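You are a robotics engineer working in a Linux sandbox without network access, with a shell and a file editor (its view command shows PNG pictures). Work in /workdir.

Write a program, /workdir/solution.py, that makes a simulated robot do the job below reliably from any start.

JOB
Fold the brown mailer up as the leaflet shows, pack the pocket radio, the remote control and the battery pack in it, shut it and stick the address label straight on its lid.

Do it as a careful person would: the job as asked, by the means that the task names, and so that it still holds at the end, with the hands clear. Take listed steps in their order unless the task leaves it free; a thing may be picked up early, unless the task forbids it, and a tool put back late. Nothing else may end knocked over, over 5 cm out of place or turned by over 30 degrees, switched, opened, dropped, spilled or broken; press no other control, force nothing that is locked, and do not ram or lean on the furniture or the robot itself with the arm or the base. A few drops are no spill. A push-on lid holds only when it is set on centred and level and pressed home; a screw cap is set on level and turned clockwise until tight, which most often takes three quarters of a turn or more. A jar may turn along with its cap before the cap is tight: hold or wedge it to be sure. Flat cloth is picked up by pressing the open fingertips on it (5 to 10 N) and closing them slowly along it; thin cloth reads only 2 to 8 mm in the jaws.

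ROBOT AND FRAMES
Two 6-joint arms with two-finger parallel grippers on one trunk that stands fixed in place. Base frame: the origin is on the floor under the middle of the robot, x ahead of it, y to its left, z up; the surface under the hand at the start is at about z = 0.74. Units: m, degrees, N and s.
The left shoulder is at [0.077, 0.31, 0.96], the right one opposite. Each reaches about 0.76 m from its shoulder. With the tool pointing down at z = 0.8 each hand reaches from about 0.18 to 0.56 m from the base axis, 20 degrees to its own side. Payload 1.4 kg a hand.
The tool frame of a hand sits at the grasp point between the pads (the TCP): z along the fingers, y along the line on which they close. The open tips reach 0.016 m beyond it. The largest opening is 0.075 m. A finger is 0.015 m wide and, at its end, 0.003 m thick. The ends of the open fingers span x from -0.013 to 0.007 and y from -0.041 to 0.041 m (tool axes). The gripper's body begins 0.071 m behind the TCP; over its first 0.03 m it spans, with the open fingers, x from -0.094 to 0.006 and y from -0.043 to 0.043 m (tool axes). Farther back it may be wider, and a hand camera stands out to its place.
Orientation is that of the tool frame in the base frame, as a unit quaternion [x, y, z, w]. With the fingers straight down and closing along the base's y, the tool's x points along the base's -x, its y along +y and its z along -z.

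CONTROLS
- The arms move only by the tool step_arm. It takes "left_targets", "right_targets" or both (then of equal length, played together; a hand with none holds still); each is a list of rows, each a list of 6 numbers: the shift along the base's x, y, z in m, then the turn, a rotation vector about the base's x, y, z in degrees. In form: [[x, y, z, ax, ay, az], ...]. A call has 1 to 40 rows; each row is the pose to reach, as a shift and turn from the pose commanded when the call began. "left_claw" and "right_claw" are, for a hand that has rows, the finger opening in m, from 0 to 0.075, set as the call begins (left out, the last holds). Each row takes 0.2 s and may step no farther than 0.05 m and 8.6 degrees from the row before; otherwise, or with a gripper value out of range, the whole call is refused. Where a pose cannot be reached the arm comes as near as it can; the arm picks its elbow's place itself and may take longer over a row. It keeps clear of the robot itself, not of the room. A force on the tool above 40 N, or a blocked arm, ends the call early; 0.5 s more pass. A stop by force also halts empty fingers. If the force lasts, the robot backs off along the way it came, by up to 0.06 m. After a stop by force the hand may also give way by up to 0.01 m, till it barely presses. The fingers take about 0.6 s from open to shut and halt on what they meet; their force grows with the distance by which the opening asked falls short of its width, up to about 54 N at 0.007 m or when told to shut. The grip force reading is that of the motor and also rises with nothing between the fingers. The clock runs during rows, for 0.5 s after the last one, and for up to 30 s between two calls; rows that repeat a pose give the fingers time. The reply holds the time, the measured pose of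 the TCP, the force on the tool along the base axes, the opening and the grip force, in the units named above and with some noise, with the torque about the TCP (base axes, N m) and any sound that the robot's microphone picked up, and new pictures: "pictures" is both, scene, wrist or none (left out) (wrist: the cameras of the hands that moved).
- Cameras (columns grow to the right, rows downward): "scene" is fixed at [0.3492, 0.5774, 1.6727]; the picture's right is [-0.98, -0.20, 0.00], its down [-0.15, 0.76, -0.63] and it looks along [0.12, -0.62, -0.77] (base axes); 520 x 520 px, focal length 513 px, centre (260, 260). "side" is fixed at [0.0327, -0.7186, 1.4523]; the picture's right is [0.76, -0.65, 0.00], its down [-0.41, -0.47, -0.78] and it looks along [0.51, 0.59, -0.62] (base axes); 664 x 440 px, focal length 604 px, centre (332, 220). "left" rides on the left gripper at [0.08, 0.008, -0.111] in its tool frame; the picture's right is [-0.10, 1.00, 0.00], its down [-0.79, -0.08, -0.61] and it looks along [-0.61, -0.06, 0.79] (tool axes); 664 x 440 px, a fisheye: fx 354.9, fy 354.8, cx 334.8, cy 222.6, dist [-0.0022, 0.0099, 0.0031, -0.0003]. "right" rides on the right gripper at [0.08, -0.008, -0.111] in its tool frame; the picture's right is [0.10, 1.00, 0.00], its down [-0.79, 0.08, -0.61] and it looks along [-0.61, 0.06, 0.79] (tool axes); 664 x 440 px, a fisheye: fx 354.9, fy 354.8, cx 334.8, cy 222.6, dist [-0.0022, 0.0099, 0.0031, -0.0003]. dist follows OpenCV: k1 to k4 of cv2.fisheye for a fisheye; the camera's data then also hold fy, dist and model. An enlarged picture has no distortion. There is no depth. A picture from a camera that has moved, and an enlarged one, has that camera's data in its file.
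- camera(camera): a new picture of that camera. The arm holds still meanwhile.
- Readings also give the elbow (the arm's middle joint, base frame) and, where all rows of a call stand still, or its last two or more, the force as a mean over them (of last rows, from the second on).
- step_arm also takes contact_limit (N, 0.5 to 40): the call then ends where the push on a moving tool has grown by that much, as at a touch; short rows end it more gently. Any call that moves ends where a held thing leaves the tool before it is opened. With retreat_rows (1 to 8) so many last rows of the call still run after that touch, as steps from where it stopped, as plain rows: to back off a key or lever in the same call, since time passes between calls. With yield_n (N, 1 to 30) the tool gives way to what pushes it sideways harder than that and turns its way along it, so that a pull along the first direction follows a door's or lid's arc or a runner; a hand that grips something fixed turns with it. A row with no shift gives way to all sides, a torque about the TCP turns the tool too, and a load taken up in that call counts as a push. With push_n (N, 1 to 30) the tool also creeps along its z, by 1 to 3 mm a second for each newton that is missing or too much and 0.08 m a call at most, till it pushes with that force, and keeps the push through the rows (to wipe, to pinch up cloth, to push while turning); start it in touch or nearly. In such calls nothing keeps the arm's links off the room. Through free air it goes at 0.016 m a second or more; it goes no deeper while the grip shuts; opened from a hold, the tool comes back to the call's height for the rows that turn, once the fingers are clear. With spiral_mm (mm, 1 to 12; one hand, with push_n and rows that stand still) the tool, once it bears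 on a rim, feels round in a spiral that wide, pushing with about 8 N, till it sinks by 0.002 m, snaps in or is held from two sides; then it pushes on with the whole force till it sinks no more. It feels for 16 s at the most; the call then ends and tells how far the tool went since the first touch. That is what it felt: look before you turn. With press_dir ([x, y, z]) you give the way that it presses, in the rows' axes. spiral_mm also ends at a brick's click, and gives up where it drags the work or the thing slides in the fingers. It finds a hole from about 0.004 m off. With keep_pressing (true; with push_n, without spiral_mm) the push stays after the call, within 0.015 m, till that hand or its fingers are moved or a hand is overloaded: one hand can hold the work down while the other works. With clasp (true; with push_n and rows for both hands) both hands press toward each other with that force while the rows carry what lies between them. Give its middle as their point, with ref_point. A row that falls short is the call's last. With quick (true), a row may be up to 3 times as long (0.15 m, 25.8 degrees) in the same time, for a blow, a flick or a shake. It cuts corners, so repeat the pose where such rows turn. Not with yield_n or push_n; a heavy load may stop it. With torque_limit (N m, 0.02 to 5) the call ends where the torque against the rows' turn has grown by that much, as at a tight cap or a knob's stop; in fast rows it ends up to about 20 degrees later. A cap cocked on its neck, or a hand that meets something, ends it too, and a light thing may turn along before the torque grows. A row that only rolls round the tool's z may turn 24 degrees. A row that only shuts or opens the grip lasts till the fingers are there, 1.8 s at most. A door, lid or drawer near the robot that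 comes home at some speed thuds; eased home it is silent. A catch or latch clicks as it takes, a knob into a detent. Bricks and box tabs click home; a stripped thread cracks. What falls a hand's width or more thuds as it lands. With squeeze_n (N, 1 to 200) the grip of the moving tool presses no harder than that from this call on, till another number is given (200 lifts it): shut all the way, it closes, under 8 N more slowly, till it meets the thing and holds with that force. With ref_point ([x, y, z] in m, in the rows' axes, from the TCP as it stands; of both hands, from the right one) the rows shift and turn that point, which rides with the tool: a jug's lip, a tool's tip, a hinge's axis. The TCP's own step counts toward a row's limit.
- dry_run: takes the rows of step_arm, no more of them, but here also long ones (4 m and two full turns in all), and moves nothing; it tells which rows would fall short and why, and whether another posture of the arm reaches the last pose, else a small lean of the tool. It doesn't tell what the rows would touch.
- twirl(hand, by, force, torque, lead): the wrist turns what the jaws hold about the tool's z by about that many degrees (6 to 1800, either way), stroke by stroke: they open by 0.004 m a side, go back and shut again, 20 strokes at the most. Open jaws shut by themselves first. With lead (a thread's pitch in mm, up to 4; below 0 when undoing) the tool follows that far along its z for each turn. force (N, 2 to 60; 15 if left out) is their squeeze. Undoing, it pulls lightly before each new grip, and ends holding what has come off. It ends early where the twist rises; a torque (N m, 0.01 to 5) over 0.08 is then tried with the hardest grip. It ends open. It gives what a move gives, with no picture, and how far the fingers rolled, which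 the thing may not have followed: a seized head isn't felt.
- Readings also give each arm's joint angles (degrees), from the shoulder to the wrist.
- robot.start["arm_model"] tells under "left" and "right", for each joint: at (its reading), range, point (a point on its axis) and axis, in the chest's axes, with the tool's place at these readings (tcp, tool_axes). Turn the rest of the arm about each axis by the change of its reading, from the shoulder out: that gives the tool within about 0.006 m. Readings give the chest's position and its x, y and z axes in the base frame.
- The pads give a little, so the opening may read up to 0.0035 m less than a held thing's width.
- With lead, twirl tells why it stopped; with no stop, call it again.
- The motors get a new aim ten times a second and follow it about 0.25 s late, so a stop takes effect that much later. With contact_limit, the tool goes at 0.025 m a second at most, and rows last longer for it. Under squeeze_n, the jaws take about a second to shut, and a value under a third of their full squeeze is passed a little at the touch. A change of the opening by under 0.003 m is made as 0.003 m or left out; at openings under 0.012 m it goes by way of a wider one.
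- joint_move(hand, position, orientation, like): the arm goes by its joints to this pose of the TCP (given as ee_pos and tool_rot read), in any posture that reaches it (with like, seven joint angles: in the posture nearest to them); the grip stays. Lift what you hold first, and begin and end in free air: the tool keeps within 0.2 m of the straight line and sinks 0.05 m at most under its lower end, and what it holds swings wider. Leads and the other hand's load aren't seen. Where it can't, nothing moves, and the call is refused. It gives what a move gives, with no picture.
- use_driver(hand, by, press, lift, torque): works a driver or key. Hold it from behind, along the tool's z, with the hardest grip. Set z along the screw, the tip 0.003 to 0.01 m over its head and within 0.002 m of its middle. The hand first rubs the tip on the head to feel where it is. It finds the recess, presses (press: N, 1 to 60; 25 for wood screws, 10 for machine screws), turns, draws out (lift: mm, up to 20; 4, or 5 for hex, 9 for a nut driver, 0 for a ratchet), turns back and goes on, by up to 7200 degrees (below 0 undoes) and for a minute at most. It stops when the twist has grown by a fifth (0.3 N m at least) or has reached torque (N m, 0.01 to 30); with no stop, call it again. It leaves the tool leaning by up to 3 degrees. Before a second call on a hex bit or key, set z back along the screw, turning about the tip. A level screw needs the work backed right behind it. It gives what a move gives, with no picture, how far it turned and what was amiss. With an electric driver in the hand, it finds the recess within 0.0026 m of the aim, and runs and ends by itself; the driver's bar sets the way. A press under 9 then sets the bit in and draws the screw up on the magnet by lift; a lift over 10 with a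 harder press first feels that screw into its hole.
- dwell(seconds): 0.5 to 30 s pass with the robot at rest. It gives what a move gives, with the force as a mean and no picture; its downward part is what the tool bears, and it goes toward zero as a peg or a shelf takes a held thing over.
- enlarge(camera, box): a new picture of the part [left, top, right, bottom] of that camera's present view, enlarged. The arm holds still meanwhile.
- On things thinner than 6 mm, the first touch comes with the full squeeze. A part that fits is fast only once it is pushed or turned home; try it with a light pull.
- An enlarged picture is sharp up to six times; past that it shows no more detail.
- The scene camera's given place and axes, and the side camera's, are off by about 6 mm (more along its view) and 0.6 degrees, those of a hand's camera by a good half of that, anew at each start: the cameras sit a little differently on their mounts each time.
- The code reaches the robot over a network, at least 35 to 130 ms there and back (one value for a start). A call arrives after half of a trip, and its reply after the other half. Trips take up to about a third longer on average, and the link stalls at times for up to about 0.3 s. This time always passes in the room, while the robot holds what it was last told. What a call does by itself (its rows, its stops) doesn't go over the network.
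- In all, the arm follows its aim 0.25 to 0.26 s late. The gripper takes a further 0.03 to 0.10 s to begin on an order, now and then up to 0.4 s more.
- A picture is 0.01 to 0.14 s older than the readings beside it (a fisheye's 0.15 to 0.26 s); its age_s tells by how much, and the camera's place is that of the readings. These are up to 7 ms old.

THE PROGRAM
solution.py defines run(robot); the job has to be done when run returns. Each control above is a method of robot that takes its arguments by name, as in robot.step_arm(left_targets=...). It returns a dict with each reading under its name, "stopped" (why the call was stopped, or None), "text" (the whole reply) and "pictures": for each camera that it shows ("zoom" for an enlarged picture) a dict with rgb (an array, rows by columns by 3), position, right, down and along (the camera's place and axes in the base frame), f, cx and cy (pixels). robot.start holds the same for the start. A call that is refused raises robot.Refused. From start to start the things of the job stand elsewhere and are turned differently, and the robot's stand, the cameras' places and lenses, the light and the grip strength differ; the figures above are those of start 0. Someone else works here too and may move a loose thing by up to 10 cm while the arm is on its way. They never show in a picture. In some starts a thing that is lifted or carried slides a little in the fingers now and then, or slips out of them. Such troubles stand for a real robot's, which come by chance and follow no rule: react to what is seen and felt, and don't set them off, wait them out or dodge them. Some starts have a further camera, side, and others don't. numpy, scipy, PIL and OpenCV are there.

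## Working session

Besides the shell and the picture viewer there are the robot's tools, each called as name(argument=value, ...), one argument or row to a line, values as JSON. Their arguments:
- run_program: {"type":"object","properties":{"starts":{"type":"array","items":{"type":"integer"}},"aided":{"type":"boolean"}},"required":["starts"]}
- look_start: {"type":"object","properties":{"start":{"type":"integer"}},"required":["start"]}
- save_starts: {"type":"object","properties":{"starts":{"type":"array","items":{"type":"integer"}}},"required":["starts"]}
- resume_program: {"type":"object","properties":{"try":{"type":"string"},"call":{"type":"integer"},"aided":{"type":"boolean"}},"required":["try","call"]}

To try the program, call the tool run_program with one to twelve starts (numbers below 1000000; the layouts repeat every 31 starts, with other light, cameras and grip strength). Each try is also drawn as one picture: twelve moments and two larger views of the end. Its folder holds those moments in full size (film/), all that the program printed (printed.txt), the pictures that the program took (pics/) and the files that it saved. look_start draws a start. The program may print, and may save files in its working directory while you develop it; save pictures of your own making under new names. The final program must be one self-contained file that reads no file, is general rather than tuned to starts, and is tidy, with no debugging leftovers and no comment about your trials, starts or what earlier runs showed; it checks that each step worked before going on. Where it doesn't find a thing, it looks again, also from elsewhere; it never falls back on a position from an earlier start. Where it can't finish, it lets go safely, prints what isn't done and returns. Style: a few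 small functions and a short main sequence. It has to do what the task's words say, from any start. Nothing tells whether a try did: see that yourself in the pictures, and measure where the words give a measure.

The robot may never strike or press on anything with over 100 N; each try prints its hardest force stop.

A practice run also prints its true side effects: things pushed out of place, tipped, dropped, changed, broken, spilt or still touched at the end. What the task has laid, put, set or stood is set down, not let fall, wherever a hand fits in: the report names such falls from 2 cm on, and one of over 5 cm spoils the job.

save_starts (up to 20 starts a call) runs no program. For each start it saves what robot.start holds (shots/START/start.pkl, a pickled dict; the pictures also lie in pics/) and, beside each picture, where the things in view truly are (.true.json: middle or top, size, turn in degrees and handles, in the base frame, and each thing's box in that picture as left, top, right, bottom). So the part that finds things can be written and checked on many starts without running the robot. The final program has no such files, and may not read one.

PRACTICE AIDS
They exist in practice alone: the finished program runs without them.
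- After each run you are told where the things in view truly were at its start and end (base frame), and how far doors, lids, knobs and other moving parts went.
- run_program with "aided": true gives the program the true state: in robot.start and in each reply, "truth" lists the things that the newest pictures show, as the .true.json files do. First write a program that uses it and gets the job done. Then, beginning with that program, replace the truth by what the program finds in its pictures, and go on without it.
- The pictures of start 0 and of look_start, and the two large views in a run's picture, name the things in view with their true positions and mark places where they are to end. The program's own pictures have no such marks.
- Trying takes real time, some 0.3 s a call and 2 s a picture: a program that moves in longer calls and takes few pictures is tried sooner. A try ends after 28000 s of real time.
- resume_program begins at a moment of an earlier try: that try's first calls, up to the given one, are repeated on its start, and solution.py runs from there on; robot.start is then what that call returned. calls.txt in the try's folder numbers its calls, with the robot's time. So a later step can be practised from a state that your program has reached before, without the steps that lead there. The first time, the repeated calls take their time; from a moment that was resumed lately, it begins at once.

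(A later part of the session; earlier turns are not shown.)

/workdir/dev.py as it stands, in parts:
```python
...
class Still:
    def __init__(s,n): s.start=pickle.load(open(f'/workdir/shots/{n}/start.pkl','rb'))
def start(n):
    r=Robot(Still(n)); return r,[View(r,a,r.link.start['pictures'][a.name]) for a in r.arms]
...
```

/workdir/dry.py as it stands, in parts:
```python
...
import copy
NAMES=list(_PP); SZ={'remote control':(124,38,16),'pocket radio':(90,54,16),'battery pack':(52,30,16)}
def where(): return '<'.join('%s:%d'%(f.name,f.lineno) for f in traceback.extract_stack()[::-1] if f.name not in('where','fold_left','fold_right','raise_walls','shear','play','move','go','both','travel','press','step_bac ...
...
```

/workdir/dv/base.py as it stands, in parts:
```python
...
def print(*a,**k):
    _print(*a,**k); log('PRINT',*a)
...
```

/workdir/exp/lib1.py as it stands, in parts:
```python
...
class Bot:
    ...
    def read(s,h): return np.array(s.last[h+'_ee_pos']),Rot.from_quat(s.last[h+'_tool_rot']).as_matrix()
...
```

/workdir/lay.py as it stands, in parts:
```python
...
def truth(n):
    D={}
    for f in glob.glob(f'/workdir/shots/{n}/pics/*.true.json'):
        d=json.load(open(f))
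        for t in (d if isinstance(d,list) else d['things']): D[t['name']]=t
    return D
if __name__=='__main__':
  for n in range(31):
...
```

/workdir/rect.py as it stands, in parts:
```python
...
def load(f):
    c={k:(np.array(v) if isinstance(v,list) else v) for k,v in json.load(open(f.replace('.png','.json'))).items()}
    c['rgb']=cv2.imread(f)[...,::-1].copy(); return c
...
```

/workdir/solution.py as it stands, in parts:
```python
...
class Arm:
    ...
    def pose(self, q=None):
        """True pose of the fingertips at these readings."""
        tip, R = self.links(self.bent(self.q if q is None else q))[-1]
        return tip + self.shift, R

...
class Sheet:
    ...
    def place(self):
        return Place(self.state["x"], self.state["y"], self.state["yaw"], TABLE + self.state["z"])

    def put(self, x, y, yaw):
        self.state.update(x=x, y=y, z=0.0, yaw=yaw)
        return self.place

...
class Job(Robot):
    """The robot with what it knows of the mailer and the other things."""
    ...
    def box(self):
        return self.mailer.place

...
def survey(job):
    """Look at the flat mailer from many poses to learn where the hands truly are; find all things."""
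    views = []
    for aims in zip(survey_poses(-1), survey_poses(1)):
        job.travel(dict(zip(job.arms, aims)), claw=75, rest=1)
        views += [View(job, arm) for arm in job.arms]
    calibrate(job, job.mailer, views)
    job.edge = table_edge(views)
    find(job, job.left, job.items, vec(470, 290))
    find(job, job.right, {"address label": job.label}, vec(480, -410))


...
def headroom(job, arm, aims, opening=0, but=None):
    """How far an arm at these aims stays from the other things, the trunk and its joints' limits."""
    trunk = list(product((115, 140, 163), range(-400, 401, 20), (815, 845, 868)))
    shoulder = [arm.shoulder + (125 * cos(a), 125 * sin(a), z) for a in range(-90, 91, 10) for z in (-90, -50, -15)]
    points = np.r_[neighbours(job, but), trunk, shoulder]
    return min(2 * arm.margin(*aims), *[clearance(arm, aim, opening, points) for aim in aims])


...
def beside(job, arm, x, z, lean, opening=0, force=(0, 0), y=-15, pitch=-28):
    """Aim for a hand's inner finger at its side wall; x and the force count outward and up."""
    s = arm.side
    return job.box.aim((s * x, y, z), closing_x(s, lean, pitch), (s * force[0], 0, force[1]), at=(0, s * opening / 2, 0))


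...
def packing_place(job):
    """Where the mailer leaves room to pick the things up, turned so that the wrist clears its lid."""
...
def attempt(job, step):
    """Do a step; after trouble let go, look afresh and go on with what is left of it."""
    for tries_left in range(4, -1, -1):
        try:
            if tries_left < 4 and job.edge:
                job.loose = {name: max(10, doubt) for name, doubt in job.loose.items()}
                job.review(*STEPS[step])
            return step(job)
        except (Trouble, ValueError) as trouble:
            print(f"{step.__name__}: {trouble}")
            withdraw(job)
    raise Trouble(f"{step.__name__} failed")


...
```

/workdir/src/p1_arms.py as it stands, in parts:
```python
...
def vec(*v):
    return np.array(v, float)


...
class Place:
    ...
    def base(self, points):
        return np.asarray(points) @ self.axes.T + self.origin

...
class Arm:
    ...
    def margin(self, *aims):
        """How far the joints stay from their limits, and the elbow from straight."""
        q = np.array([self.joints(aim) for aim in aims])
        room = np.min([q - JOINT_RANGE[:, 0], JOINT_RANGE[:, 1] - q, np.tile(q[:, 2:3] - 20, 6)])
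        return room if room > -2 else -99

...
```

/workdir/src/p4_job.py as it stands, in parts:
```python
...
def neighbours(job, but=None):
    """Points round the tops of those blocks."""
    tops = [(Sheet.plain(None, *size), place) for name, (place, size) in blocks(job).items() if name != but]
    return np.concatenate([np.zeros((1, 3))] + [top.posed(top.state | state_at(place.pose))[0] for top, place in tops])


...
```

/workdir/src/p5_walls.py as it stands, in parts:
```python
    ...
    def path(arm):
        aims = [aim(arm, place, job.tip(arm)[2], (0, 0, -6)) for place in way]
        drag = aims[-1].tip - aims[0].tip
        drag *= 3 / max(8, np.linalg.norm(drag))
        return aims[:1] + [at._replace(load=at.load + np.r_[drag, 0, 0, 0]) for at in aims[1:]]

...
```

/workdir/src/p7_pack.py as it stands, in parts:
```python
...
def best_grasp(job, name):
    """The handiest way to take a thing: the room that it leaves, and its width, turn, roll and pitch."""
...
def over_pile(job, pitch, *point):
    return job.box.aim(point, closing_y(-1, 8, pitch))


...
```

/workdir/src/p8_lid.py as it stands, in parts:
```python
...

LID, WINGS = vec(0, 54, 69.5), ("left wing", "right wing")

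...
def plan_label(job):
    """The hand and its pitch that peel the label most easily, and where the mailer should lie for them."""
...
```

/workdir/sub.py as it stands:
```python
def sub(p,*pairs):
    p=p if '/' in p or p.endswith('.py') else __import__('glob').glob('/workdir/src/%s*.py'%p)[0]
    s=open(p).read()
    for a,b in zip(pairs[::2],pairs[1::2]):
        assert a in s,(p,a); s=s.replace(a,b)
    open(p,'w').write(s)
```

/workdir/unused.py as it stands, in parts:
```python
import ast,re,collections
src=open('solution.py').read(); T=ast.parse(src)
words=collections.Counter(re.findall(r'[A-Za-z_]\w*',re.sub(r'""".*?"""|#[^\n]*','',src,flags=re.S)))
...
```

```bash
cd /workdir && cat > packtest.py <<'E'
import pickle,json,glob,sys,numpy as np
G={'__name__':'solution'}; exec(compile(open('solution.py').read(),'solution.py','exec'),G); globals().update({k:v for k,v in G.items() if k!='__name__'})
def truth(n):
    T={}
    for f in glob.glob(f'shots/{n}/pics/*.true.json'):
        d=json.load(open(f))
        for t in (d if isinstance(d,list) else d.get('things',d)): T[t['name']]=t
    return T
def mkjob(n):
    class R: Refused=KeyError; start=pickle.load(open(f'shots/{n}/start.pkl','rb'))
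    job=Job(R()); T=truth(n)
    for name,th in list(job.items.items())+[('address label',job.label)]:
        if name not in T: return None
        th.put(T[name]['centre'][0]*1e3,T[name]['centre'][1]*1e3,T[name]['yaw'])
    for k in job.fold:
        if k.split()[-1] in('front','back','ear','outer','top','inner'): job.fold[k]=90.
    job.fold['lid']=3.; job.mailer.put(400,0,-90); job.edge=270.
    return job
def clamp_room(job,pose,lean=25):
    now=job.box.pose; job.mailer.put(*pose)
    r=[headroom(job,arm,[beside(job,arm,x,z,lean,y=2,pitch=-38) for x,z in((140,100),(115,36),(102,36))]) for arm in job.arms]
    job.mailer.put(*now); return np.round(r)
if __name__=='__main__':
  for n in range(31):
    job=mkjob(n)
    if not job: print(n,'missing'); continue
    p=packing_place(job)
    print(n,'label',job.label.place.pose.round(),'place',p,'room',clamp_room(job,p),'| right room at y',[int(clamp_room(job,(395,y,-64))[1]) for y in range(25,-130,-25)], 'shut',clamp_room(job,(415,0,-90)))
E
time python3 packtest.py
```

```text
0 label [ 534. -466.  -98.] place [395. -25. -64.] room [14. 89.] | right room at y [88, 87, 89, 85, 79, 74, 71] shut [35. 58.]
1 label [ 389. -352.  -75.] place [395. -25. -64.] room [14. 41.] | right room at y [68, 52, 41, 23, 6, -5, -9] shut [58. 58.]
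2 label [ 504. -500.  -99.] place [395. -25. -64.] room [14. 89.] | right room at y [88, 87, 89, 85, 79, 74, 71] shut [25. 58.]
3 label [ 487. -308.  -94.] place [395. -25. -64.] room [14. 27.] | right room at y [61, 47, 27, 6, -1, -3, -8] shut [58. 49.]
4 label [ 397. -510.  -84.] place [395. -25. -64.] room [14. 89.] | right room at y [88, 87, 89, 85, 79, 74, 71] shut [23. 58.]
5 label [ 522. -347. -117.] place [395. -25. -64.] room [14. 75.] | right room at y [88, 87, 75, 55, 34, 22, 16] shut [58. 58.]
6 label [ 479. -516.  -94.] place [395. -75. -64.] room [ 9. 79.] | right room at y [88, 87, 89, 85, 79, 74, 71] shut [13. 58.]
7 label [ 442. -450.  -83.] place [395. -25. -64.] room [14. 89.] | right room at y [88, 87, 89, 85, 78, 61, 46] shut [30. 58.]
8 label [ 462. -326.  -75.] place [395. -25. -64.] room [14. 38.] | right room at y [63, 52, 38, 19, 1, -6, -9] shut [58. 56.]
9 label [ 469. -514.  -72.] place [395. -25. -64.] room [14. 89.] | right room at y [88, 87, 89, 85, 79, 74, 71] shut [24. 58.]
10 label [ 522. -373. -107.] place [395. -25. -64.] room [14. 89.] | right room at y [88, 87, 89, 73, 53, 33, 19] shut [38. 58.]
11 label [ 532. -379.  -61.] place [395. -25. -64.] room [14. 89.] | right room at y [88, 87, 89, 85, 70, 51, 33] shut [58. 58.]
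12 label [ 444. -490.  -90.] place [395. -50. -64.] room [11. 85.] | right room at y [88, 87, 89, 85, 79, 74, 70] shut [10. 58.]
13 label [ 548. -413. -102.] place [395. -25. -64.] room [14. 89.] | right room at y [88, 87, 89, 85, 79, 74, 55] shut [56. 58.]
14 label [ 449. -428.  -71.] place [395. -25. -64.] room [14. 89.] | right room at y [88, 87, 89, 82, 67, 57, 38] shut [28. 58.]
15 label [ 479. -481.  -86.] place [395. -25. -64.] room [14. 89.] | right room at y [88, 87, 89, 85, 79, 74, 71] shut [28. 58.]
16 label [ 406. -369.  -66.] place [395. -25. -64.] room [14. 52.] | right room at y [77, 60, 52, 38, 18, -2, -7] shut [58. 58.]
17 label [ 551. -448.  -58.] place [395. -25. -64.] room [14. 89.] | right room at y [88, 87, 89, 85, 79, 74, 71] shut [58. 58.]
18 label [ 411. -520.  -94.] place [395. -25. -64.] room [14. 89.] | right room at y [88, 87, 89, 85, 79, 74, 71] shut [26. 58.]
19 label [ 385. -313.  -82.] place [395. -25. -64.] room [14. 16.] | right room at y [50, 32, 16, 0, -9, -9, -8] shut [58. 45.]
20 label [ 592. -301. -103.] place [395. -25. -64.] room [14. 62.] | right room at y [88, 83, 62, 46, 43, 40, 39] shut [58. 58.]
21 label [ 429. -439.  -69.] place [395. -25. -64.] room [14. 89.] | right room at y [88, 87, 89, 84, 69, 57, 41] shut [30. 58.]
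22 label [ 442. -397.  -57.] place [395. -25. -64.] room [14. 70.] | right room at y [88, 83, 70, 59, 43, 23, 7] shut [45. 58.]
23 label [ 428. -467.  -94.] place [395. -25. -64.] room [14. 89.] | right room at y [88, 87, 89, 85, 79, 69, 51] shut [32. 58.]
24 label [ 383. -373.  -63.] place [395. -25. -64.] room [14. 50.] | right room at y [69, 51, 50, 30, 10, -6, -4] shut [58. 58.]
25 label [ 505. -324. -126.] place [395. -25. -64.] room [14. 53.] | right room at y [84, 74, 53, 33, 20, 12, 5] shut [58. 54.]
26 label [ 422. -282. -114.] place [395. -25. -64.] room [14. -2.] | right room at y [22, 10, -2, -5, -9, -8, -7] shut [58. 17.]
27 label [ 393. -326.  -84.] place [395. -25. -64.] room [14. 25.] | right room at y [53, 43, 25, 10, -6, -6, -9] shut [58. 52.]
28 label [ 458. -490.  -64.] place [395. -25. -64.] room [14. 89.] | right room at y [88, 87, 89, 85, 79, 74, 71] shut [16. 58.]
29 label [ 434. -381.  -72.] place [395. -25. -64.] room [14. 62.] | right room at y [88, 79, 62, 52, 36, 17, -1] shut [43. 58.]
30 label [ 435. -468.  -90.] place [395. -25. -64.] room [14. 89.] | right room at y [88, 87, 89, 85, 79, 73, 56] shut [21. 58.]
real	0m25.267s
user	0m23.666s
sys	0m0.534s
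```

```bash
cd /workdir && cat > /tmp/pt2.py <<'E'
import sys; sys.path.insert(0,'/workdir')
from packtest import *
def room(job,pose,lean,z,x0=115,up=(140,100)):
    job.mailer.put(*pose)
    return [int(headroom(job,arm,[beside(job,arm,x,zz,lean,y=2,pitch=-38) for x,zz in(up,(x0,z),(102,z))])) for arm in job.arms]
for n in (26,19,27,3,1):
    job=mkjob(n)
    for lean,z,up in ((25,36,(140,100)),(25,48,(130,100)),(20,48,(125,100)),(20,54,(125,100)),(15,50,(125,100))):
        print(n,lean,z,[room(job,(395,y,-64),lean,z,up=up)[1] for y in range(25,-130,-25)],'left',[room(job,(395,y,-64),lean,z,up=up)[0] for y in (25,-25,-75,-125)])
E
python3 /tmp/pt2.py
```

```text
26 25 36 [22, 9, -2, -4, -9, -7, -6] left [9, 13, 9, 13]
26 25 48 [27, 14, 3, 2, -2, -7, -5] left [15, 12, 15, 12]
26 20 48 [32, 19, 7, 5, 0, -6, -4] left [14, 14, 14, 14]
26 20 54 [34, 21, 10, 10, 3, -5, -5] left [11, 9, 11, 9]
26 15 50 [37, 24, 11, 10, 2, -6, -5] left [12, 11, 12, 11]
19 25 36 [50, 31, 16, 0, -8, -9, -7] left [9, 13, 9, 13]
19 25 48 [54, 37, 21, 6, -2, -2, -7] left [15, 12, 15, 12]
19 20 48 [59, 42, 26, 9, 0, 0, -5] left [14, 14, 14, 14]
19 20 54 [62, 44, 28, 11, 3, 3, -5] left [11, 9, 11, 9]
19 15 50 [66, 48, 31, 13, 3, 4, -5] left [12, 11, 12, 11]
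27 25 36 [53, 43, 25, 9, -6, -5, -8] left [9, 13, 9, 13]
27 25 48 [60, 46, 31, 14, 0, 3, -6] left [15, 12, 15, 12]
27 20 48 [65, 52, 36, 19, 2, 4, -3] left [14, 14, 14, 14]
27 20 54 [69, 54, 39, 21, 7, 9, 0] left [11, 9, 11, 9]
27 15 50 [75, 58, 42, 24, 6, 7, 0] left [12, 11, 12, 11]
3 25 36 [61, 47, 26, 6, 0, -2, -8] left [9, 13, 9, 13]
3 25 48 [69, 52, 31, 11, 5, 4, -6] left [15, 12, 15, 12]
3 20 48 [73, 58, 37, 16, 9, 7, -5] left [14, 14, 14, 14]
3 20 54 [78, 60, 39, 18, 12, 11, -5] left [11, 9, 11, 9]
3 15 50 [80, 64, 43, 21, 14, 12, -5] left [12, 11, 12, 11]
1 25 36 [68, 52, 41, 22, 5, -5, -9] left [9, 13, 9, 13]
1 25 48 [68, 60, 46, 28, 11, 2, -2] left [15, 12, 15, 12]
1 20 48 [80, 64, 51, 33, 15, 5, 0] left [14, 14, 14, 14]
1 20 54 [81, 68, 54, 36, 18, 7, 2] left [11, 9, 11, 9]
1 15 50 [85, 72, 58, 39, 20, 9, 3] left [12, 11, 12, 11]
```

```bash
cd /workdir && cat > /tmp/pt3.py <<'E'
import sys; sys.path.insert(0,'/workdir')
from packtest import *
def room(job,pose,lean=20,z=48,x0=115,up=(125,100)):
    job.mailer.put(*pose)
    return [int(headroom(job,arm,[beside(job,arm,x,zz,lean,y=2,pitch=-38) for x,zz in(up,(x0,z),(102,z))])) for arm in job.arms]
job=mkjob(26)
job.items['pocket radio'].put(335,111,-66)
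for x in (395,425,455):
  for yaw in (-64,-76,-90):
    out=[]
    for y in range(25,-130,-25):
        r=room(job,(x,y,yaw)); g=best_grasp(job,'pocket radio')[0]
        out.append(f"{min(r):3d}/{int(g):3d}")
    print(x,yaw,' '.join(out))
E
python3 /tmp/pt3.py
```

```text
395 -64  14/ -8  14/  3   7/ -3   5/ -5   0/  6  -6/ 10  -4/ 10
395 -76  20/ -7  17/  6   9/ 10   4/ 10  -6/ 10  -6/ 10  -1/ 10
395 -90  36/ -8  30/  6  25/ 10  17/ 10  -3/ 10  -5/ 10  -6/ 10
425 -64  22/ -3  16/ 10  15/ 10   3/ 10   4/ 10  -4/ 10  -6/ 10
425 -76  39/ -7  16/ 10   3/ 10   7/ 10  -1/ 10  -6/ 10  -5/ 10
425 -90  50/ -8  26/  6  14/ 10  10/ 10  -7/ 10  -5/ 10   1/ 10
455 -64  35/  9  14/ 10   3/ 10  -2/ 10  -1/ 10   1/ 10  -6/ 10
455 -76  35/  0  23/ 10  10/ 10   3/ 10   2/ 10  -5/ 10  -6/ 10
455 -90  40/ 10  26/ 10   3/ 10   5/ 10  -1/ 10  -6/ 10  -4/ 10
```

```bash
cd /workdir && cat > /tmp/pt4.py <<'E'
import sys; sys.path.insert(0,'/workdir')
from packtest import *
job=mkjob(26); arm=job.left
for x in (395,425,455,485):
    out=[]
    for y in range(25,-130,-25):
        job.mailer.put(x,y,-64); m=[]
        for pitch in (-15,-25,-35):
            aims=[over_pile(job,pitch,*p) for p in ((-290,130,36),(-260,40,40),(-232,-3,45),(-185,-5,100),(-100,-5,100),(-15,-5,100),(0,3,80),(0,6,15),(-10,-10,115))]
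            m.append(int(arm.margin(*aims)))
        m.append(int(arm.margin(over_pile(job,-15,-170,-35,135))))
        m.append(int(job.right.margin(*[beside(job,job.right,xx,zz,25,y=2,pitch=-38) for xx,zz in((140,100),(115,36),(102,36))])))
        out.append(str(m))
    print(x,' '.join(out))
for n in range(31):
    job=mkjob(n); job.items={}
    job.fold.update({'lid':91,'flap':89,'left wing':86,'right wing':86})
    a,p,pl=plan_label(job); print(n,a.name,pl,clamp_room(job,pl),end=' | ')
E
python3 /tmp/pt4.py; grep -h -o "edge [0-9.]*" runs/14[0-8]_*/printed.txt | sort -k2 -n | awk '{printf "%d ", $2}'
```

```text
395 [25, 18, 13, 44, 53] [27, 20, 13, 47, 51] [30, 21, 14, 50, 50] [33, 24, 15, 49, 49] [35, 27, 18, 49, 48] [30, 29, 21, 47, 49] [17, 32, 23, 46, 49]
425 [32, 25, 19, 49, 61] [34, 26, 19, 50, 59] [36, 28, 20, 50, 57] [35, 30, 21, 49, 55] [31, 33, 24, 48, 53] [18, 36, 26, 47, 51] [-99, 37, 29, 45, 50]
455 [38, 32, 26, 49, 60] [38, 33, 26, 49, 58] [35, 34, 27, 49, 56] [31, 36, 28, 48, 55] [17, 39, 30, 47, 53] [-99, 36, 32, 45, 51] [-99, 24, 35, 44, 50]
485 [37, 39, 33, 48, 60] [34, 40, 33, 48, 58] [27, 41, 34, 47, 56] [12, 43, 35, 46, 55] [-99, 34, 37, 45, 53] [-99, 21, 39, 44, 51] [-99, -99, 39, 42, 50]
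0 right (430, 0, np.float64(-70.0)) [ 36. 105.] | 1 right (430, 0, np.float64(-70.0)) [36. 52.] | 2 right (430, 0, np.float64(-70.0)) [ 36. 105.] | 3 right (430, 0, np.float64(-70.0)) [36. 41.] | 4 right (430, 0, np.float64(-70.0)) [ 36. 105.] | 5 left (430, 0, np.float64(-110.0)) [105.  36.] | 6 right (430, 0, np.float64(-70.0)) [ 36. 105.] | 7 right (430, 0, np.float64(-70.0)) [ 36. 105.] | 8 right (430, 0, np.float64(-70.0)) [36. 51.] | 9 right (430, 0, np.float64(-60.0)) [ 24. 114.] | 10 right (430, 0, np.float64(-70.0)) [36. 86.] | 11 right (430, 0, np.float64(-70.0)) [ 36. 102.] | 12 right (430, 0, np.float64(-70.0)) [ 36. 105.] | 13 right (430, 0, np.float64(-70.0)) [ 36. 105.] | 14 right (430, 0, np.float64(-70.0)) [ 36. 105.] | 15 right (430, 0, np.float64(-70.0)) [ 36. 105.] | 16 right (430, 0, np.float64(-70.0)) [36. 54.] | 17 right (430, 0, np.float64(-60.0)) [ 24. 114.] | 18 right (430, 0, np.float64(-70.0)) [ 36. 105.] | 19 right (430, 30, np.float64(-80.0)) [50. 52.] | 20 right (430, 0, np.float64(-70.0)) [36. 66.] | 21 right (430, 0, np.float64(-70.0)) [ 36. 105.] | 22 right (430, 0, np.float64(-60.0)) [24. 66.] | 23 right (430, 0, np.float64(-70.0)) [ 36. 105.] | 24 right (430, 0, np.float64(-70.0)) [36. 51.] | 25 left (430, 0, np.float64(-110.0)) [105.  36.] | 26 left (455, 60, np.float64(-110.0)) [115.  49.] | 27 right (430, 0, np.float64(-80.0)) [51. 51.] | 28 right (430, 0, np.float64(-60.0)) [ 24. 114.] | 29 right (430, 0, np.float64(-70.0)) [36. 75.] | 30 right (430, 0, np.float64(-70.0)) [ 36. 105.] | 
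```

```bash
cd /workdir && python3 - <<'E'
from sub import sub
sub('p7','''def shift_box(job, place):
    """Clamp the folded mailer between the two hands and slide it to a place, unless it lies there."""
    def aims(*stages):
        return {arm: [beside(job, arm, x, z, 25, force=(-clamp, 0), y=2, pitch=-38) for x, z, clamp in stages] for arm in job.arms}

    for _ in range(4):
''','''def clamp_aims(job, *stages):
    """Aims for both hands at the side walls; a stage tells how far out, how high and how hard."""
    return {arm: [beside(job, arm, x, z, 25, force=(-clamp, 0), y=2, pitch=-38) for x, z, clamp in stages] for arm in job.arms}


def shift_box(job, place):
    """Clamp the folded mailer between the two hands and slide it to a place, unless it lies there."""
    aims = partial(clamp_aims, job)
    for _ in range(4):
''')
sub('p7','''    """Where the mailer leaves room to pick the things up, turned so that the wrist clears its lid."""
    now, others = job.box.pose, neighbours(job)
''','''    """Where the mailer leaves room to clamp it and to pick the things up, turned so that the wrist clears its lid."""
    now, others, near = job.box.pose, neighbours(job), max(395, job.edge + 110)
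''')
sub('p7','''        room = headroom(job, job.right, [beside(job, job.right, 95, 35, 0, y=-5, pitch=-45)], 35)
        return min(gap - 8, room, 10) + rooms[0] + min(rooms) + 4 * (pose is now) - abs(pose[1] + 25) / 50

    places = [vec(max(395, job.edge + 110), y, -64) for y in range(25, -130, -25)]
    best = max(places + [now] * (abs(now - places[0]) < (15, 160, 6)).all().item(), key=merit)
''','''        room = headroom(job, job.right, clamp_aims(job, (140, 100, 0), (115, 36, 0))[job.right])
        reach = job.left.margin(over_pile(job, -15, 0, 6, 15), over_pile(job, -15, -10, -10, 115))
        detour = abs(pose[0] - near) / 15 + abs(pose[1] + 25) / 50
        return 3 * min(gap - 8, room, reach, 10) + rooms[0] + min(rooms) + 4 * (pose is now) - detour

    places = [vec(x, y, -64) for x in (near, near + 30) for y in range(25, -130, -25)]
    best = max(places + [now] * (abs(now - (near + 15, 25, -64)) < (30, 160, 6)).all().item(), key=merit)
''')
E
./b && python3 unused.py; cat > /tmp/pt5.py <<'E'
import sys; sys.path.insert(0,'/workdir')
from packtest import *
import time
for n in range(31):
    job=mkjob(n); t=time.time(); p=packing_place(job); dt=time.time()-t
    print(n,p,clamp_room(job,p),end=' ')
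    # radio fallen beside the box
    for X_ in (-150,-185,-232):
        job=mkjob(n); job.mailer.put(*p); pos=job.box.base((X_,-3,0)); job.items['pocket radio'].put(pos[0],pos[1],-66)
        q=packing_place(job); r=clamp_room(job,q); job.mailer.put(*q)
        print('|',q[:2],int(r[1]),int(best_grasp(job,'pocket radio')[0]),end=' ')
    print(round(dt,1))
E
python3 /tmp/pt5.py
```

```text
1907 solution.py
def run
0 [395. -25. -64.] [14. 89.] | [ 395. -100.] 74 10 | [395.   0.] 87 10 | [395. -25.] 89 10 1.2
1 [395. -25. -64.] [14. 41.] | [425. -25.] 35 10 | [395.   0.] 52 10 | [395. -25.] 41 10 1.3
2 [395. -25. -64.] [14. 89.] | [ 395. -100.] 74 10 | [395.   0.] 87 10 | [395. -25.] 89 10 1.4
3 [395. -25. -64.] [14. 27.] | [425. -25.] 15 10 | [395.   0.] 47 10 | [395. -25.] 27 10 1.0
4 [395. -25. -64.] [14. 89.] | [ 395. -100.] 74 10 | [395.   0.] 87 10 | [395. -25.] 89 10 1.7
5 [395. -25. -64.] [14. 75.] | [ 395. -100.] 22 10 | [395.   0.] 87 10 | [395. -25.] 75 10 0.9
6 [395. -75. -64.] [ 9. 79.] | [425. -75.] 101 10 | [395. -50.] 85 10 | [395. -75.] 79 10 1.7
7 [395. -25. -64.] [14. 89.] | [ 395. -100.] 61 10 | [395.   0.] 87 10 | [395. -25.] 89 10 1.0
8 [395. -25. -64.] [14. 38.] | [425. -25.] 31 10 | [395.   0.] 52 10 | [395. -25.] 38 10 0.9
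9 [395. -25. -64.] [14. 89.] | [ 395. -100.] 74 10 | [395.   0.] 87 10 | [395. -25.] 89 10 1.6
10 [395. -25. -64.] [14. 89.] | [ 395. -100.] 33 10 | [395.   0.] 87 10 | [395. -25.] 89 10 0.9
11 [395. -25. -64.] [14. 89.] | [ 395. -100.] 51 10 | [395.   0.] 87 10 | [395. -25.] 89 10 0.9
12 [395. -50. -64.] [11. 85.] | [ 395. -125.] 70 10 | [395. -75.] 79 10 | [395. -50.] 85 10 2.2
13 [395. -25. -64.] [14. 89.] | [ 395. -100.] 74 10 | [395.   0.] 87 10 | [395. -25.] 89 10 1.0
14 [395. -25. -64.] [14. 89.] | [ 395. -100.] 57 10 | [395.   0.] 87 10 | [395. -25.] 89 10 1.2
15 [395. -25. -64.] [14. 89.] | [ 395. -100.] 74 10 | [395.   0.] 87 10 | [395. -25.] 89 10 1.1
16 [395. -25. -64.] [14. 52.] | [425. -25.] 47 10 | [395.   0.] 60 10 | [395. -25.] 52 10 1.0
17 [395. -25. -64.] [14. 89.] | [ 395. -100.] 74 10 | [395.   0.] 87 10 | [395. -25.] 89 10 0.9
18 [395. -25. -64.] [14. 89.] | [ 395. -100.] 74 10 | [395. -50.] 85 10 | [395. -25.] 89 10 1.9
19 [395. -25. -64.] [14. 16.] | [425. -25.] 12 10 | [395.   0.] 32 10 | [395. -25.] 16 10 0.9
20 [395. -25. -64.] [14. 62.] | [ 395. -100.] 40 10 | [395.   0.] 83 10 | [395. -25.] 62 10 1.1
21 [395. -25. -64.] [14. 89.] | [ 395. -100.] 57 10 | [395.   0.] 87 10 | [395. -25.] 89 10 2.4
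22 [395. -25. -64.] [14. 70.] | [ 395. -100.] 23 10 | [395.   0.] 83 10 | [395. -25.] 70 10 1.1
23 [395. -25. -64.] [14. 89.] | [ 395. -100.] 69 10 | [395.   0.] 87 10 | [395. -25.] 89 10 1.0
24 [395. -25. -64.] [14. 50.] | [425. -25.] 38 10 | [395.   0.] 51 10 | [395. -25.] 50 10 1.0
25 [395. -25. -64.] [14. 53.] | [ 395. -100.] 12 10 | [395.   0.] 74 10 | [395. -25.] 53 10 1.0
26 [395.  25. -64.] [ 9. 22.] | [425.   0.] 16 10 | [395.   0.] 10 10 | [395.  25.] 22 10 1.0
27 [395. -25. -64.] [14. 25.] | [425. -25.] 23 10 | [395.   0.] 43 10 | [395. -25.] 25 10 1.8
28 [395. -25. -64.] [14. 89.] | [395. -50.] 85 -2 | [395. -50.] 85 10 | [395. -25.] 89 10 2.2
29 [395. -25. -64.] [14. 62.] | [ 395. -100.] 17 10 | [395.   0.] 79 10 | [395. -25.] 62 10 1.0
30 [395. -25. -64.] [14. 89.] | [ 395. -100.] 73 10 | [395.   0.] 87 10 | [395. -25.] 89 10 1.5
```

run_program(
  starts=[1018,1024,1025,1026,1027,1028,1029,1030,1031,1032,1033,1034],
)

```text
start 1018: the program ran to its end; ended at 935 s after 508 calls; force stops 0; side effects: none; picture: runs/151_start1018/film.png
truly, at the start (base frame, m): brown mailer middle [0.391, 0.007, 0.741], turned -97.0 degrees; pocket radio middle [0.257, 0.347, 0.748], turned -107.0 degrees; brown mailer inside top [0.395, 0.006, 0.743], turned -97.0 degrees; remote control middle [0.348, 0.388, 0.748], turned -81.0 degrees; battery pack middle [0.497, 0.361, 0.748], turned -68.0 degrees; address label middle [0.422, -0.282, 0.815], turned -114.0 degrees; label feeder middle [0.457, -0.297, 0.777], turned -114.0 degrees; brown mailer left front ear middle [0.32, 0.136, 0.741], turned to -0.0 degrees (shut 90.0, open 0.0); brown mailer left inner wall middle [0.417, 0.212, 0.741], turned to 0.0 degrees (shut 90.0,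 open 0.0); duster middle [0.445, -0.522, 0.761], its own corners [[0.521, -0.47, 0.741], [0.525, -0.548, 0.741], [0.369, -0.557, 0.741], [0.474, -0.48, 0.768]], 23% lying open; brown mailer left wall top middle [0.413, 0.176, 0.741], turned to 0.0 degrees (shut 90.0, open 0.0); brown mailer left outer wall middle [0.408, 0.138, 0.741], turned to -0.0 degrees (shut 90.0, open 0.0); brown mailer right inner wall middle [0.365, -0.198, 0.741], turned to 0.0 degrees (shut 90.0, open 0.0); brown mailer right wall top middle [0.37, -0.162, 0.741], turned to 0.0 degrees (shut 90.0, open 0.0); brown mailer front wall middle [0.304, 0.018, 0.741], turned to 0.0 degrees (shut 90.0, open 0.0); brown mailer left back ear middle [0.492, 0.114, 0.741], turned to 0.0 degrees (shut 90.0, open 0.0)
truly, at the end (base frame, m): brown mailer middle [0.448, 0.078, 0.741], turned -108.0 degrees; pocket radio middle [0.458, 0.075, 0.751], turned 71.0 degrees; brown mailer inside top [0.452, 0.077, 0.743], turned -108.0 degrees; remote control middle [0.459, 0.076, 0.767], turned -108.0 degrees; battery pack middle [0.46, 0.074, 0.782], turned -110.0 degrees; address label middle [0.44, 0.058, 0.809], turned -109.0 degrees; brown mailer left wall top middle [0.478, 0.169, 0.81], turned to 84.4 degrees (shut 90.0, open 0.0); brown mailer right wall top middle [0.419, -0.012, 0.81], turned to 85.2 degrees (shut 90.0, open 0.0); brown mailer left front ear middle [0.449, 0.178, 0.774], turned to 89.5 degrees (shut 90.0, open 0.0); brown mailer left outer wall middle [0.479, 0.172, 0.776], turned to 89.6 degrees (shut 90.0, open 0.0); brown mailer left lid wing middle [0.477, 0.161, 0.782], turned to 89.1 degrees (shut 90.0, open 0.0); brown mailer left inner wall middle [0.477, 0.165, 0.777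], turned to 94.9 degrees (shut 90.0, open 0.0); brown mailer right outer wall middle [0.418, -0.015, 0.776], turned to 89.6 degrees (shut 90.0, open 0.0); brown mailer right lid wing middle [0.423, -0.005, 0.782], turned to 89.1 degrees (shut 90.0, open 0.0); brown mailer right back ear middle [0.447, -0.021, 0.774], turned to 89.5 degrees (shut 90.0, open 0.0); brown mailer right inner wall middle [0.42, -0.009, 0.777], turned to 94.1 degrees (shut 90.0, open 0.0)
truly, parts that move: brown mailer left front ear turns from 90 (shut) to 0 (open) degrees: -0 at the start, -74.9 to 165.2 on the way, 89.5 at the end; brown mailer left inner wall turns from 90 (shut) to 0 (open) degrees: 0 at the start, 0 to 111.1 on the way, 94.9 at the end; brown mailer left wall top turns from 90 (shut) to 0 (open) degrees: 0 at the start, 0 to 98.7 on the way, 84.4 at the end; brown mailer left outer wall turns from 90 (shut) to 0 (open) degrees: -0 at the start, -0 to 90.4 on the way, 89.6 at the end; brown mailer right inner wall turns from 90 (shut) to 0 (open) degrees: 0 at the start, -1 to 106.3 on the way, 94.1 at the end; brown mailer right wall top turns from 90 (shut) to 0 (open) degrees: 0 at the start, -1.1 to 99.6 on the way, 85.2 at the end; brown mailer front wall turns from 90 (shut) to 0 (open) degrees: 0 at the start, -1.6 to 160.2 on the way, 89.3 at the end; brown mailer left back ear turns from 90 (shut) to 0 (open) degrees: 0 at the start, 0 to 146 on the way, 89.5 at the end
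the mailer is folded, packed, shut and labelled

start 1024: the program ran to its end; ended at 889 s after 488 calls; force stops 0; side effects: none; picture: runs/151_start1024/film.png
truly, at the start (base frame, m): brown mailer middle [0.327, 0.022, 0.741], turned -88.0 degrees; pocket radio middle [0.295, 0.326, 0.748], turned -97.0 degrees; brown mailer inside top [0.331, 0.022, 0.743], turned -88.0 degrees; remote control middle [0.406, 0.359, 0.748], turned -92.0 degrees; battery pack middle [0.472, 0.336, 0.748], turned -71.0 degrees; address label middle [0.389, -0.352, 0.815], turned -75.0 degrees; brown mailer front wall middle [0.239, 0.018, 0.741], turned to 0.0 degrees (shut 90.0, open 0.0); brown mailer right front ear middle [0.245, -0.101, 0.741], turned to -0.0 degrees (shut 90.0, open 0.0); brown mailer right outer wall middle [0.332, -0.111, 0.741], turned to -0.0 degrees (shut 90.0, open 0.0); brown mailer left inner wall middle [0.318, 0.228, 0.741], turned to 0.0 degrees (shut 90.0, open 0.0); brown mailer left wall top middle [0.32, 0.191, 0.741], turned to 0.0 degrees (shut 90.0, open 0.0); brown mailer right wall top middle [0.334, -0.148, 0.741], turned to 0.0 degrees (shut 90.0, open 0.0); brown mailer back wall middle [0.415, 0.025, 0.741], turned to -0.0 degrees (shut 90.0, open 0.0); brown mailer left front ear middle [0.235, 0.137, 0.741], turned to -0.0 degrees (shut 90.0, open 0.0); brown mailer right back ear middle [0.418, -0.093, 0.741], turned to 0.0 degrees (shut 90.0, open 0.0); brown mailer left outer wall middle [0.321, 0.154, 0.741], turned to -0.0 degrees (shut 90.0, open 0.0)
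truly, at the end (base frame, m): brown mailer middle [0.426, -0.007, 0.741], turned -70.0 degrees; pocket radio middle [0.434, -0.007, 0.751], turned -71.0 degrees; brown mailer inside top [0.43, -0.006, 0.743], turned -70.0 degrees; remote control middle [0.44, -0.012, 0.767], turned 108.0 degrees; battery pack middle [0.433, -0.001, 0.782], turned -71.0 degrees; address label middle [0.435, -0.026, 0.809], turned -70.0 degrees; brown mailer left wall top middle [0.394, 0.083, 0.81], turned to 84.4 degrees (shut 90.0, open 0.0); brown mailer right wall top middle [0.458, -0.097, 0.81], turned to 85.0 degrees (shut 90.0, open 0.0); brown mailer right front ear middle [0.429, -0.107, 0.774], turned to 89.5 degrees (shut 90.0, open 0.0); brown mailer left outer wall middle [0.393, 0.086, 0.776], turned to 89.6 degrees (shut 90.0, open 0.0); brown mailer left lid wing middle [0.398, 0.076, 0.782], turned to 89.1 degrees (shut 90.0, open 0.0); brown mailer left inner wall middle [0.395, 0.079, 0.777], turned to 95.0 degrees (shut 90.0, open 0.0); brown mailer left back ear middle [0.422, 0.092, 0.774], turned to 89.5 degrees (shut 90.0, open 0.0); brown mailer right outer wall middle [0.459, -0.1, 0.776], turned to 89.6 degrees (shut 90.0, open 0.0); brown mailer right lid wing middle [0.457, -0.089, 0.782], turned to 89.1 degrees (shut 90.0, open 0.0); brown mailer right inner wall middle [0.456, -0.093, 0.777], turned to 94.4 degrees (shut 90.0, open 0.0)
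truly, parts that move: brown mailer front wall turns from 90 (shut) to 0 (open) degrees: 0 at the start, -3 to 160.9 on the way, 89.3 at the end; brown mailer right front ear turns from 90 (shut) to 0 (open) degrees: -0 at the start, -71.5 to 164.4 on the way, 89.5 at the end; brown mailer right outer wall turns from 90 (shut) to 0 (open) degrees: -0 at the start, -4.4 to 90.4 on the way, 89.6 at the end; brown mailer left inner wall turns from 90 (shut) to 0 (open) degrees: 0 at the start, 0 to 110.2 on the way, 95 at the end; brown mailer left wall top turns from 90 (shut) to 0 (open) degrees: 0 at the start, 0 to 98.8 on the way, 84.4 at the end; brown mailer right wall top turns from 90 (shut) to 0 (open) degrees: 0 at the start, -2 to 99.5 on the way, 85 at the end; brown mailer back wall turns from 90 (shut) to 0 (open) degrees: -0 at the start, -0.1 to 110.8 on the way, 91.1 at the end; brown mailer left front ear turns from 90 (shut) to 0 (open) degrees: -0 at the start, -77.2 to 165.2 on the way, 89.5 at the end
the mailer is folded, packed, shut and labelled

start 1025: the program ran to its end; ended at 878 s after 489 calls; force stops 0; side effects: none; picture: runs/151_start1025/film.png
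truly, at the start (base frame, m): brown mailer middle [0.409, -0.117, 0.741], turned -87.0 degrees; pocket radio middle [0.41, 0.188, 0.748], turned -93.0 degrees; brown mailer inside top [0.413, -0.117, 0.743], turned -87.0 degrees; remote control middle [0.496, 0.21, 0.748], turned -99.0 degrees; battery pack middle [0.588, 0.145, 0.748], turned -115.0 degrees; address label middle [0.504, -0.5, 0.815], turned -99.0 degrees; brown mailer front wall middle [0.321, -0.121, 0.741], turned to 0.0 degrees (shut 90.0, open 0.0); brown mailer right front ear middle [0.328, -0.24, 0.741], turned to -0.0 degrees (shut 90.0, open 0.0); brown mailer right outer wall middle [0.416, -0.249, 0.741], turned to -0.0 degrees (shut 90.0, open 0.0); brown mailer left front ear middle [0.317, -0.002, 0.741], turned to -0.0 degrees (shut 90.0, open 0.0); brown mailer right wall top middle [0.417, -0.286, 0.741], turned to 0.0 degrees (shut 90.0, open 0.0); brown mailer right inner wall middle [0.419, -0.323, 0.741], turned to 0.0 degrees (shut 90.0, open 0.0); brown mailer back wall middle [0.497, -0.112, 0.741], turned to -0.0 degrees (shut 90.0, open 0.0); brown mailer left outer wall middle [0.402, 0.016, 0.741], turned to -0.0 degrees (shut 90.0, open 0.0); brown mailer right back ear middle [0.501, -0.231, 0.741], turned to 0.0 degrees (shut 90.0, open 0.0); brown mailer left wall top middle [0.4, 0.053, 0.741], turned to 0.0 degrees (shut 90.0, open 0.0)
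truly, at the end (base frame, m): brown mailer middle [0.428, 0.005, 0.741], turned -69.0 degrees; pocket radio middle [0.436, 0.004, 0.751], turned -69.0 degrees; brown mailer inside top [0.432, 0.007, 0.743], turned -69.0 degrees; remote control middle [0.435, 0.011, 0.767], turned -70.0 degrees; battery pack middle [0.435, 0.011, 0.782], turned -160.0 degrees; address label middle [0.437, -0.013, 0.809], turned -70.0 degrees; brown mailer left wall top middle [0.395, 0.095, 0.81], turned to 83.4 degrees (shut 90.0, open 0.0); brown mailer right wall top middle [0.462, -0.084, 0.81], turned to 84.9 degrees (shut 90.0, open 0.0); brown mailer right front ear middle [0.433, -0.094, 0.774], turned to 89.5 degrees (shut 90.0, open 0.0); brown mailer left outer wall middle [0.393, 0.098, 0.776], turned to 89.6 degrees (shut 90.0, open 0.0); brown mailer left lid wing middle [0.399, 0.088, 0.782], turned to 89.1 degrees (shut 90.0, open 0.0); brown mailer left back ear middle [0.422, 0.105, 0.774], turned to 89.5 degrees (shut 90.0, open 0.0); brown mailer left inner wall middle [0.396, 0.091, 0.777], turned to 96.0 degrees (shut 90.0, open 0.0); brown mailer right outer wall middle [0.463, -0.087, 0.776], turned to 89.6 degrees (shut 90.0, open 0.0); brown mailer left front ear middle [0.366, 0.084, 0.774], turned to 89.5 degrees (shut 90.0, open 0.0); brown mailer right lid wing middle [0.46, -0.076, 0.782], turned to 89.1 degrees (shut 90.0, open 0.0)
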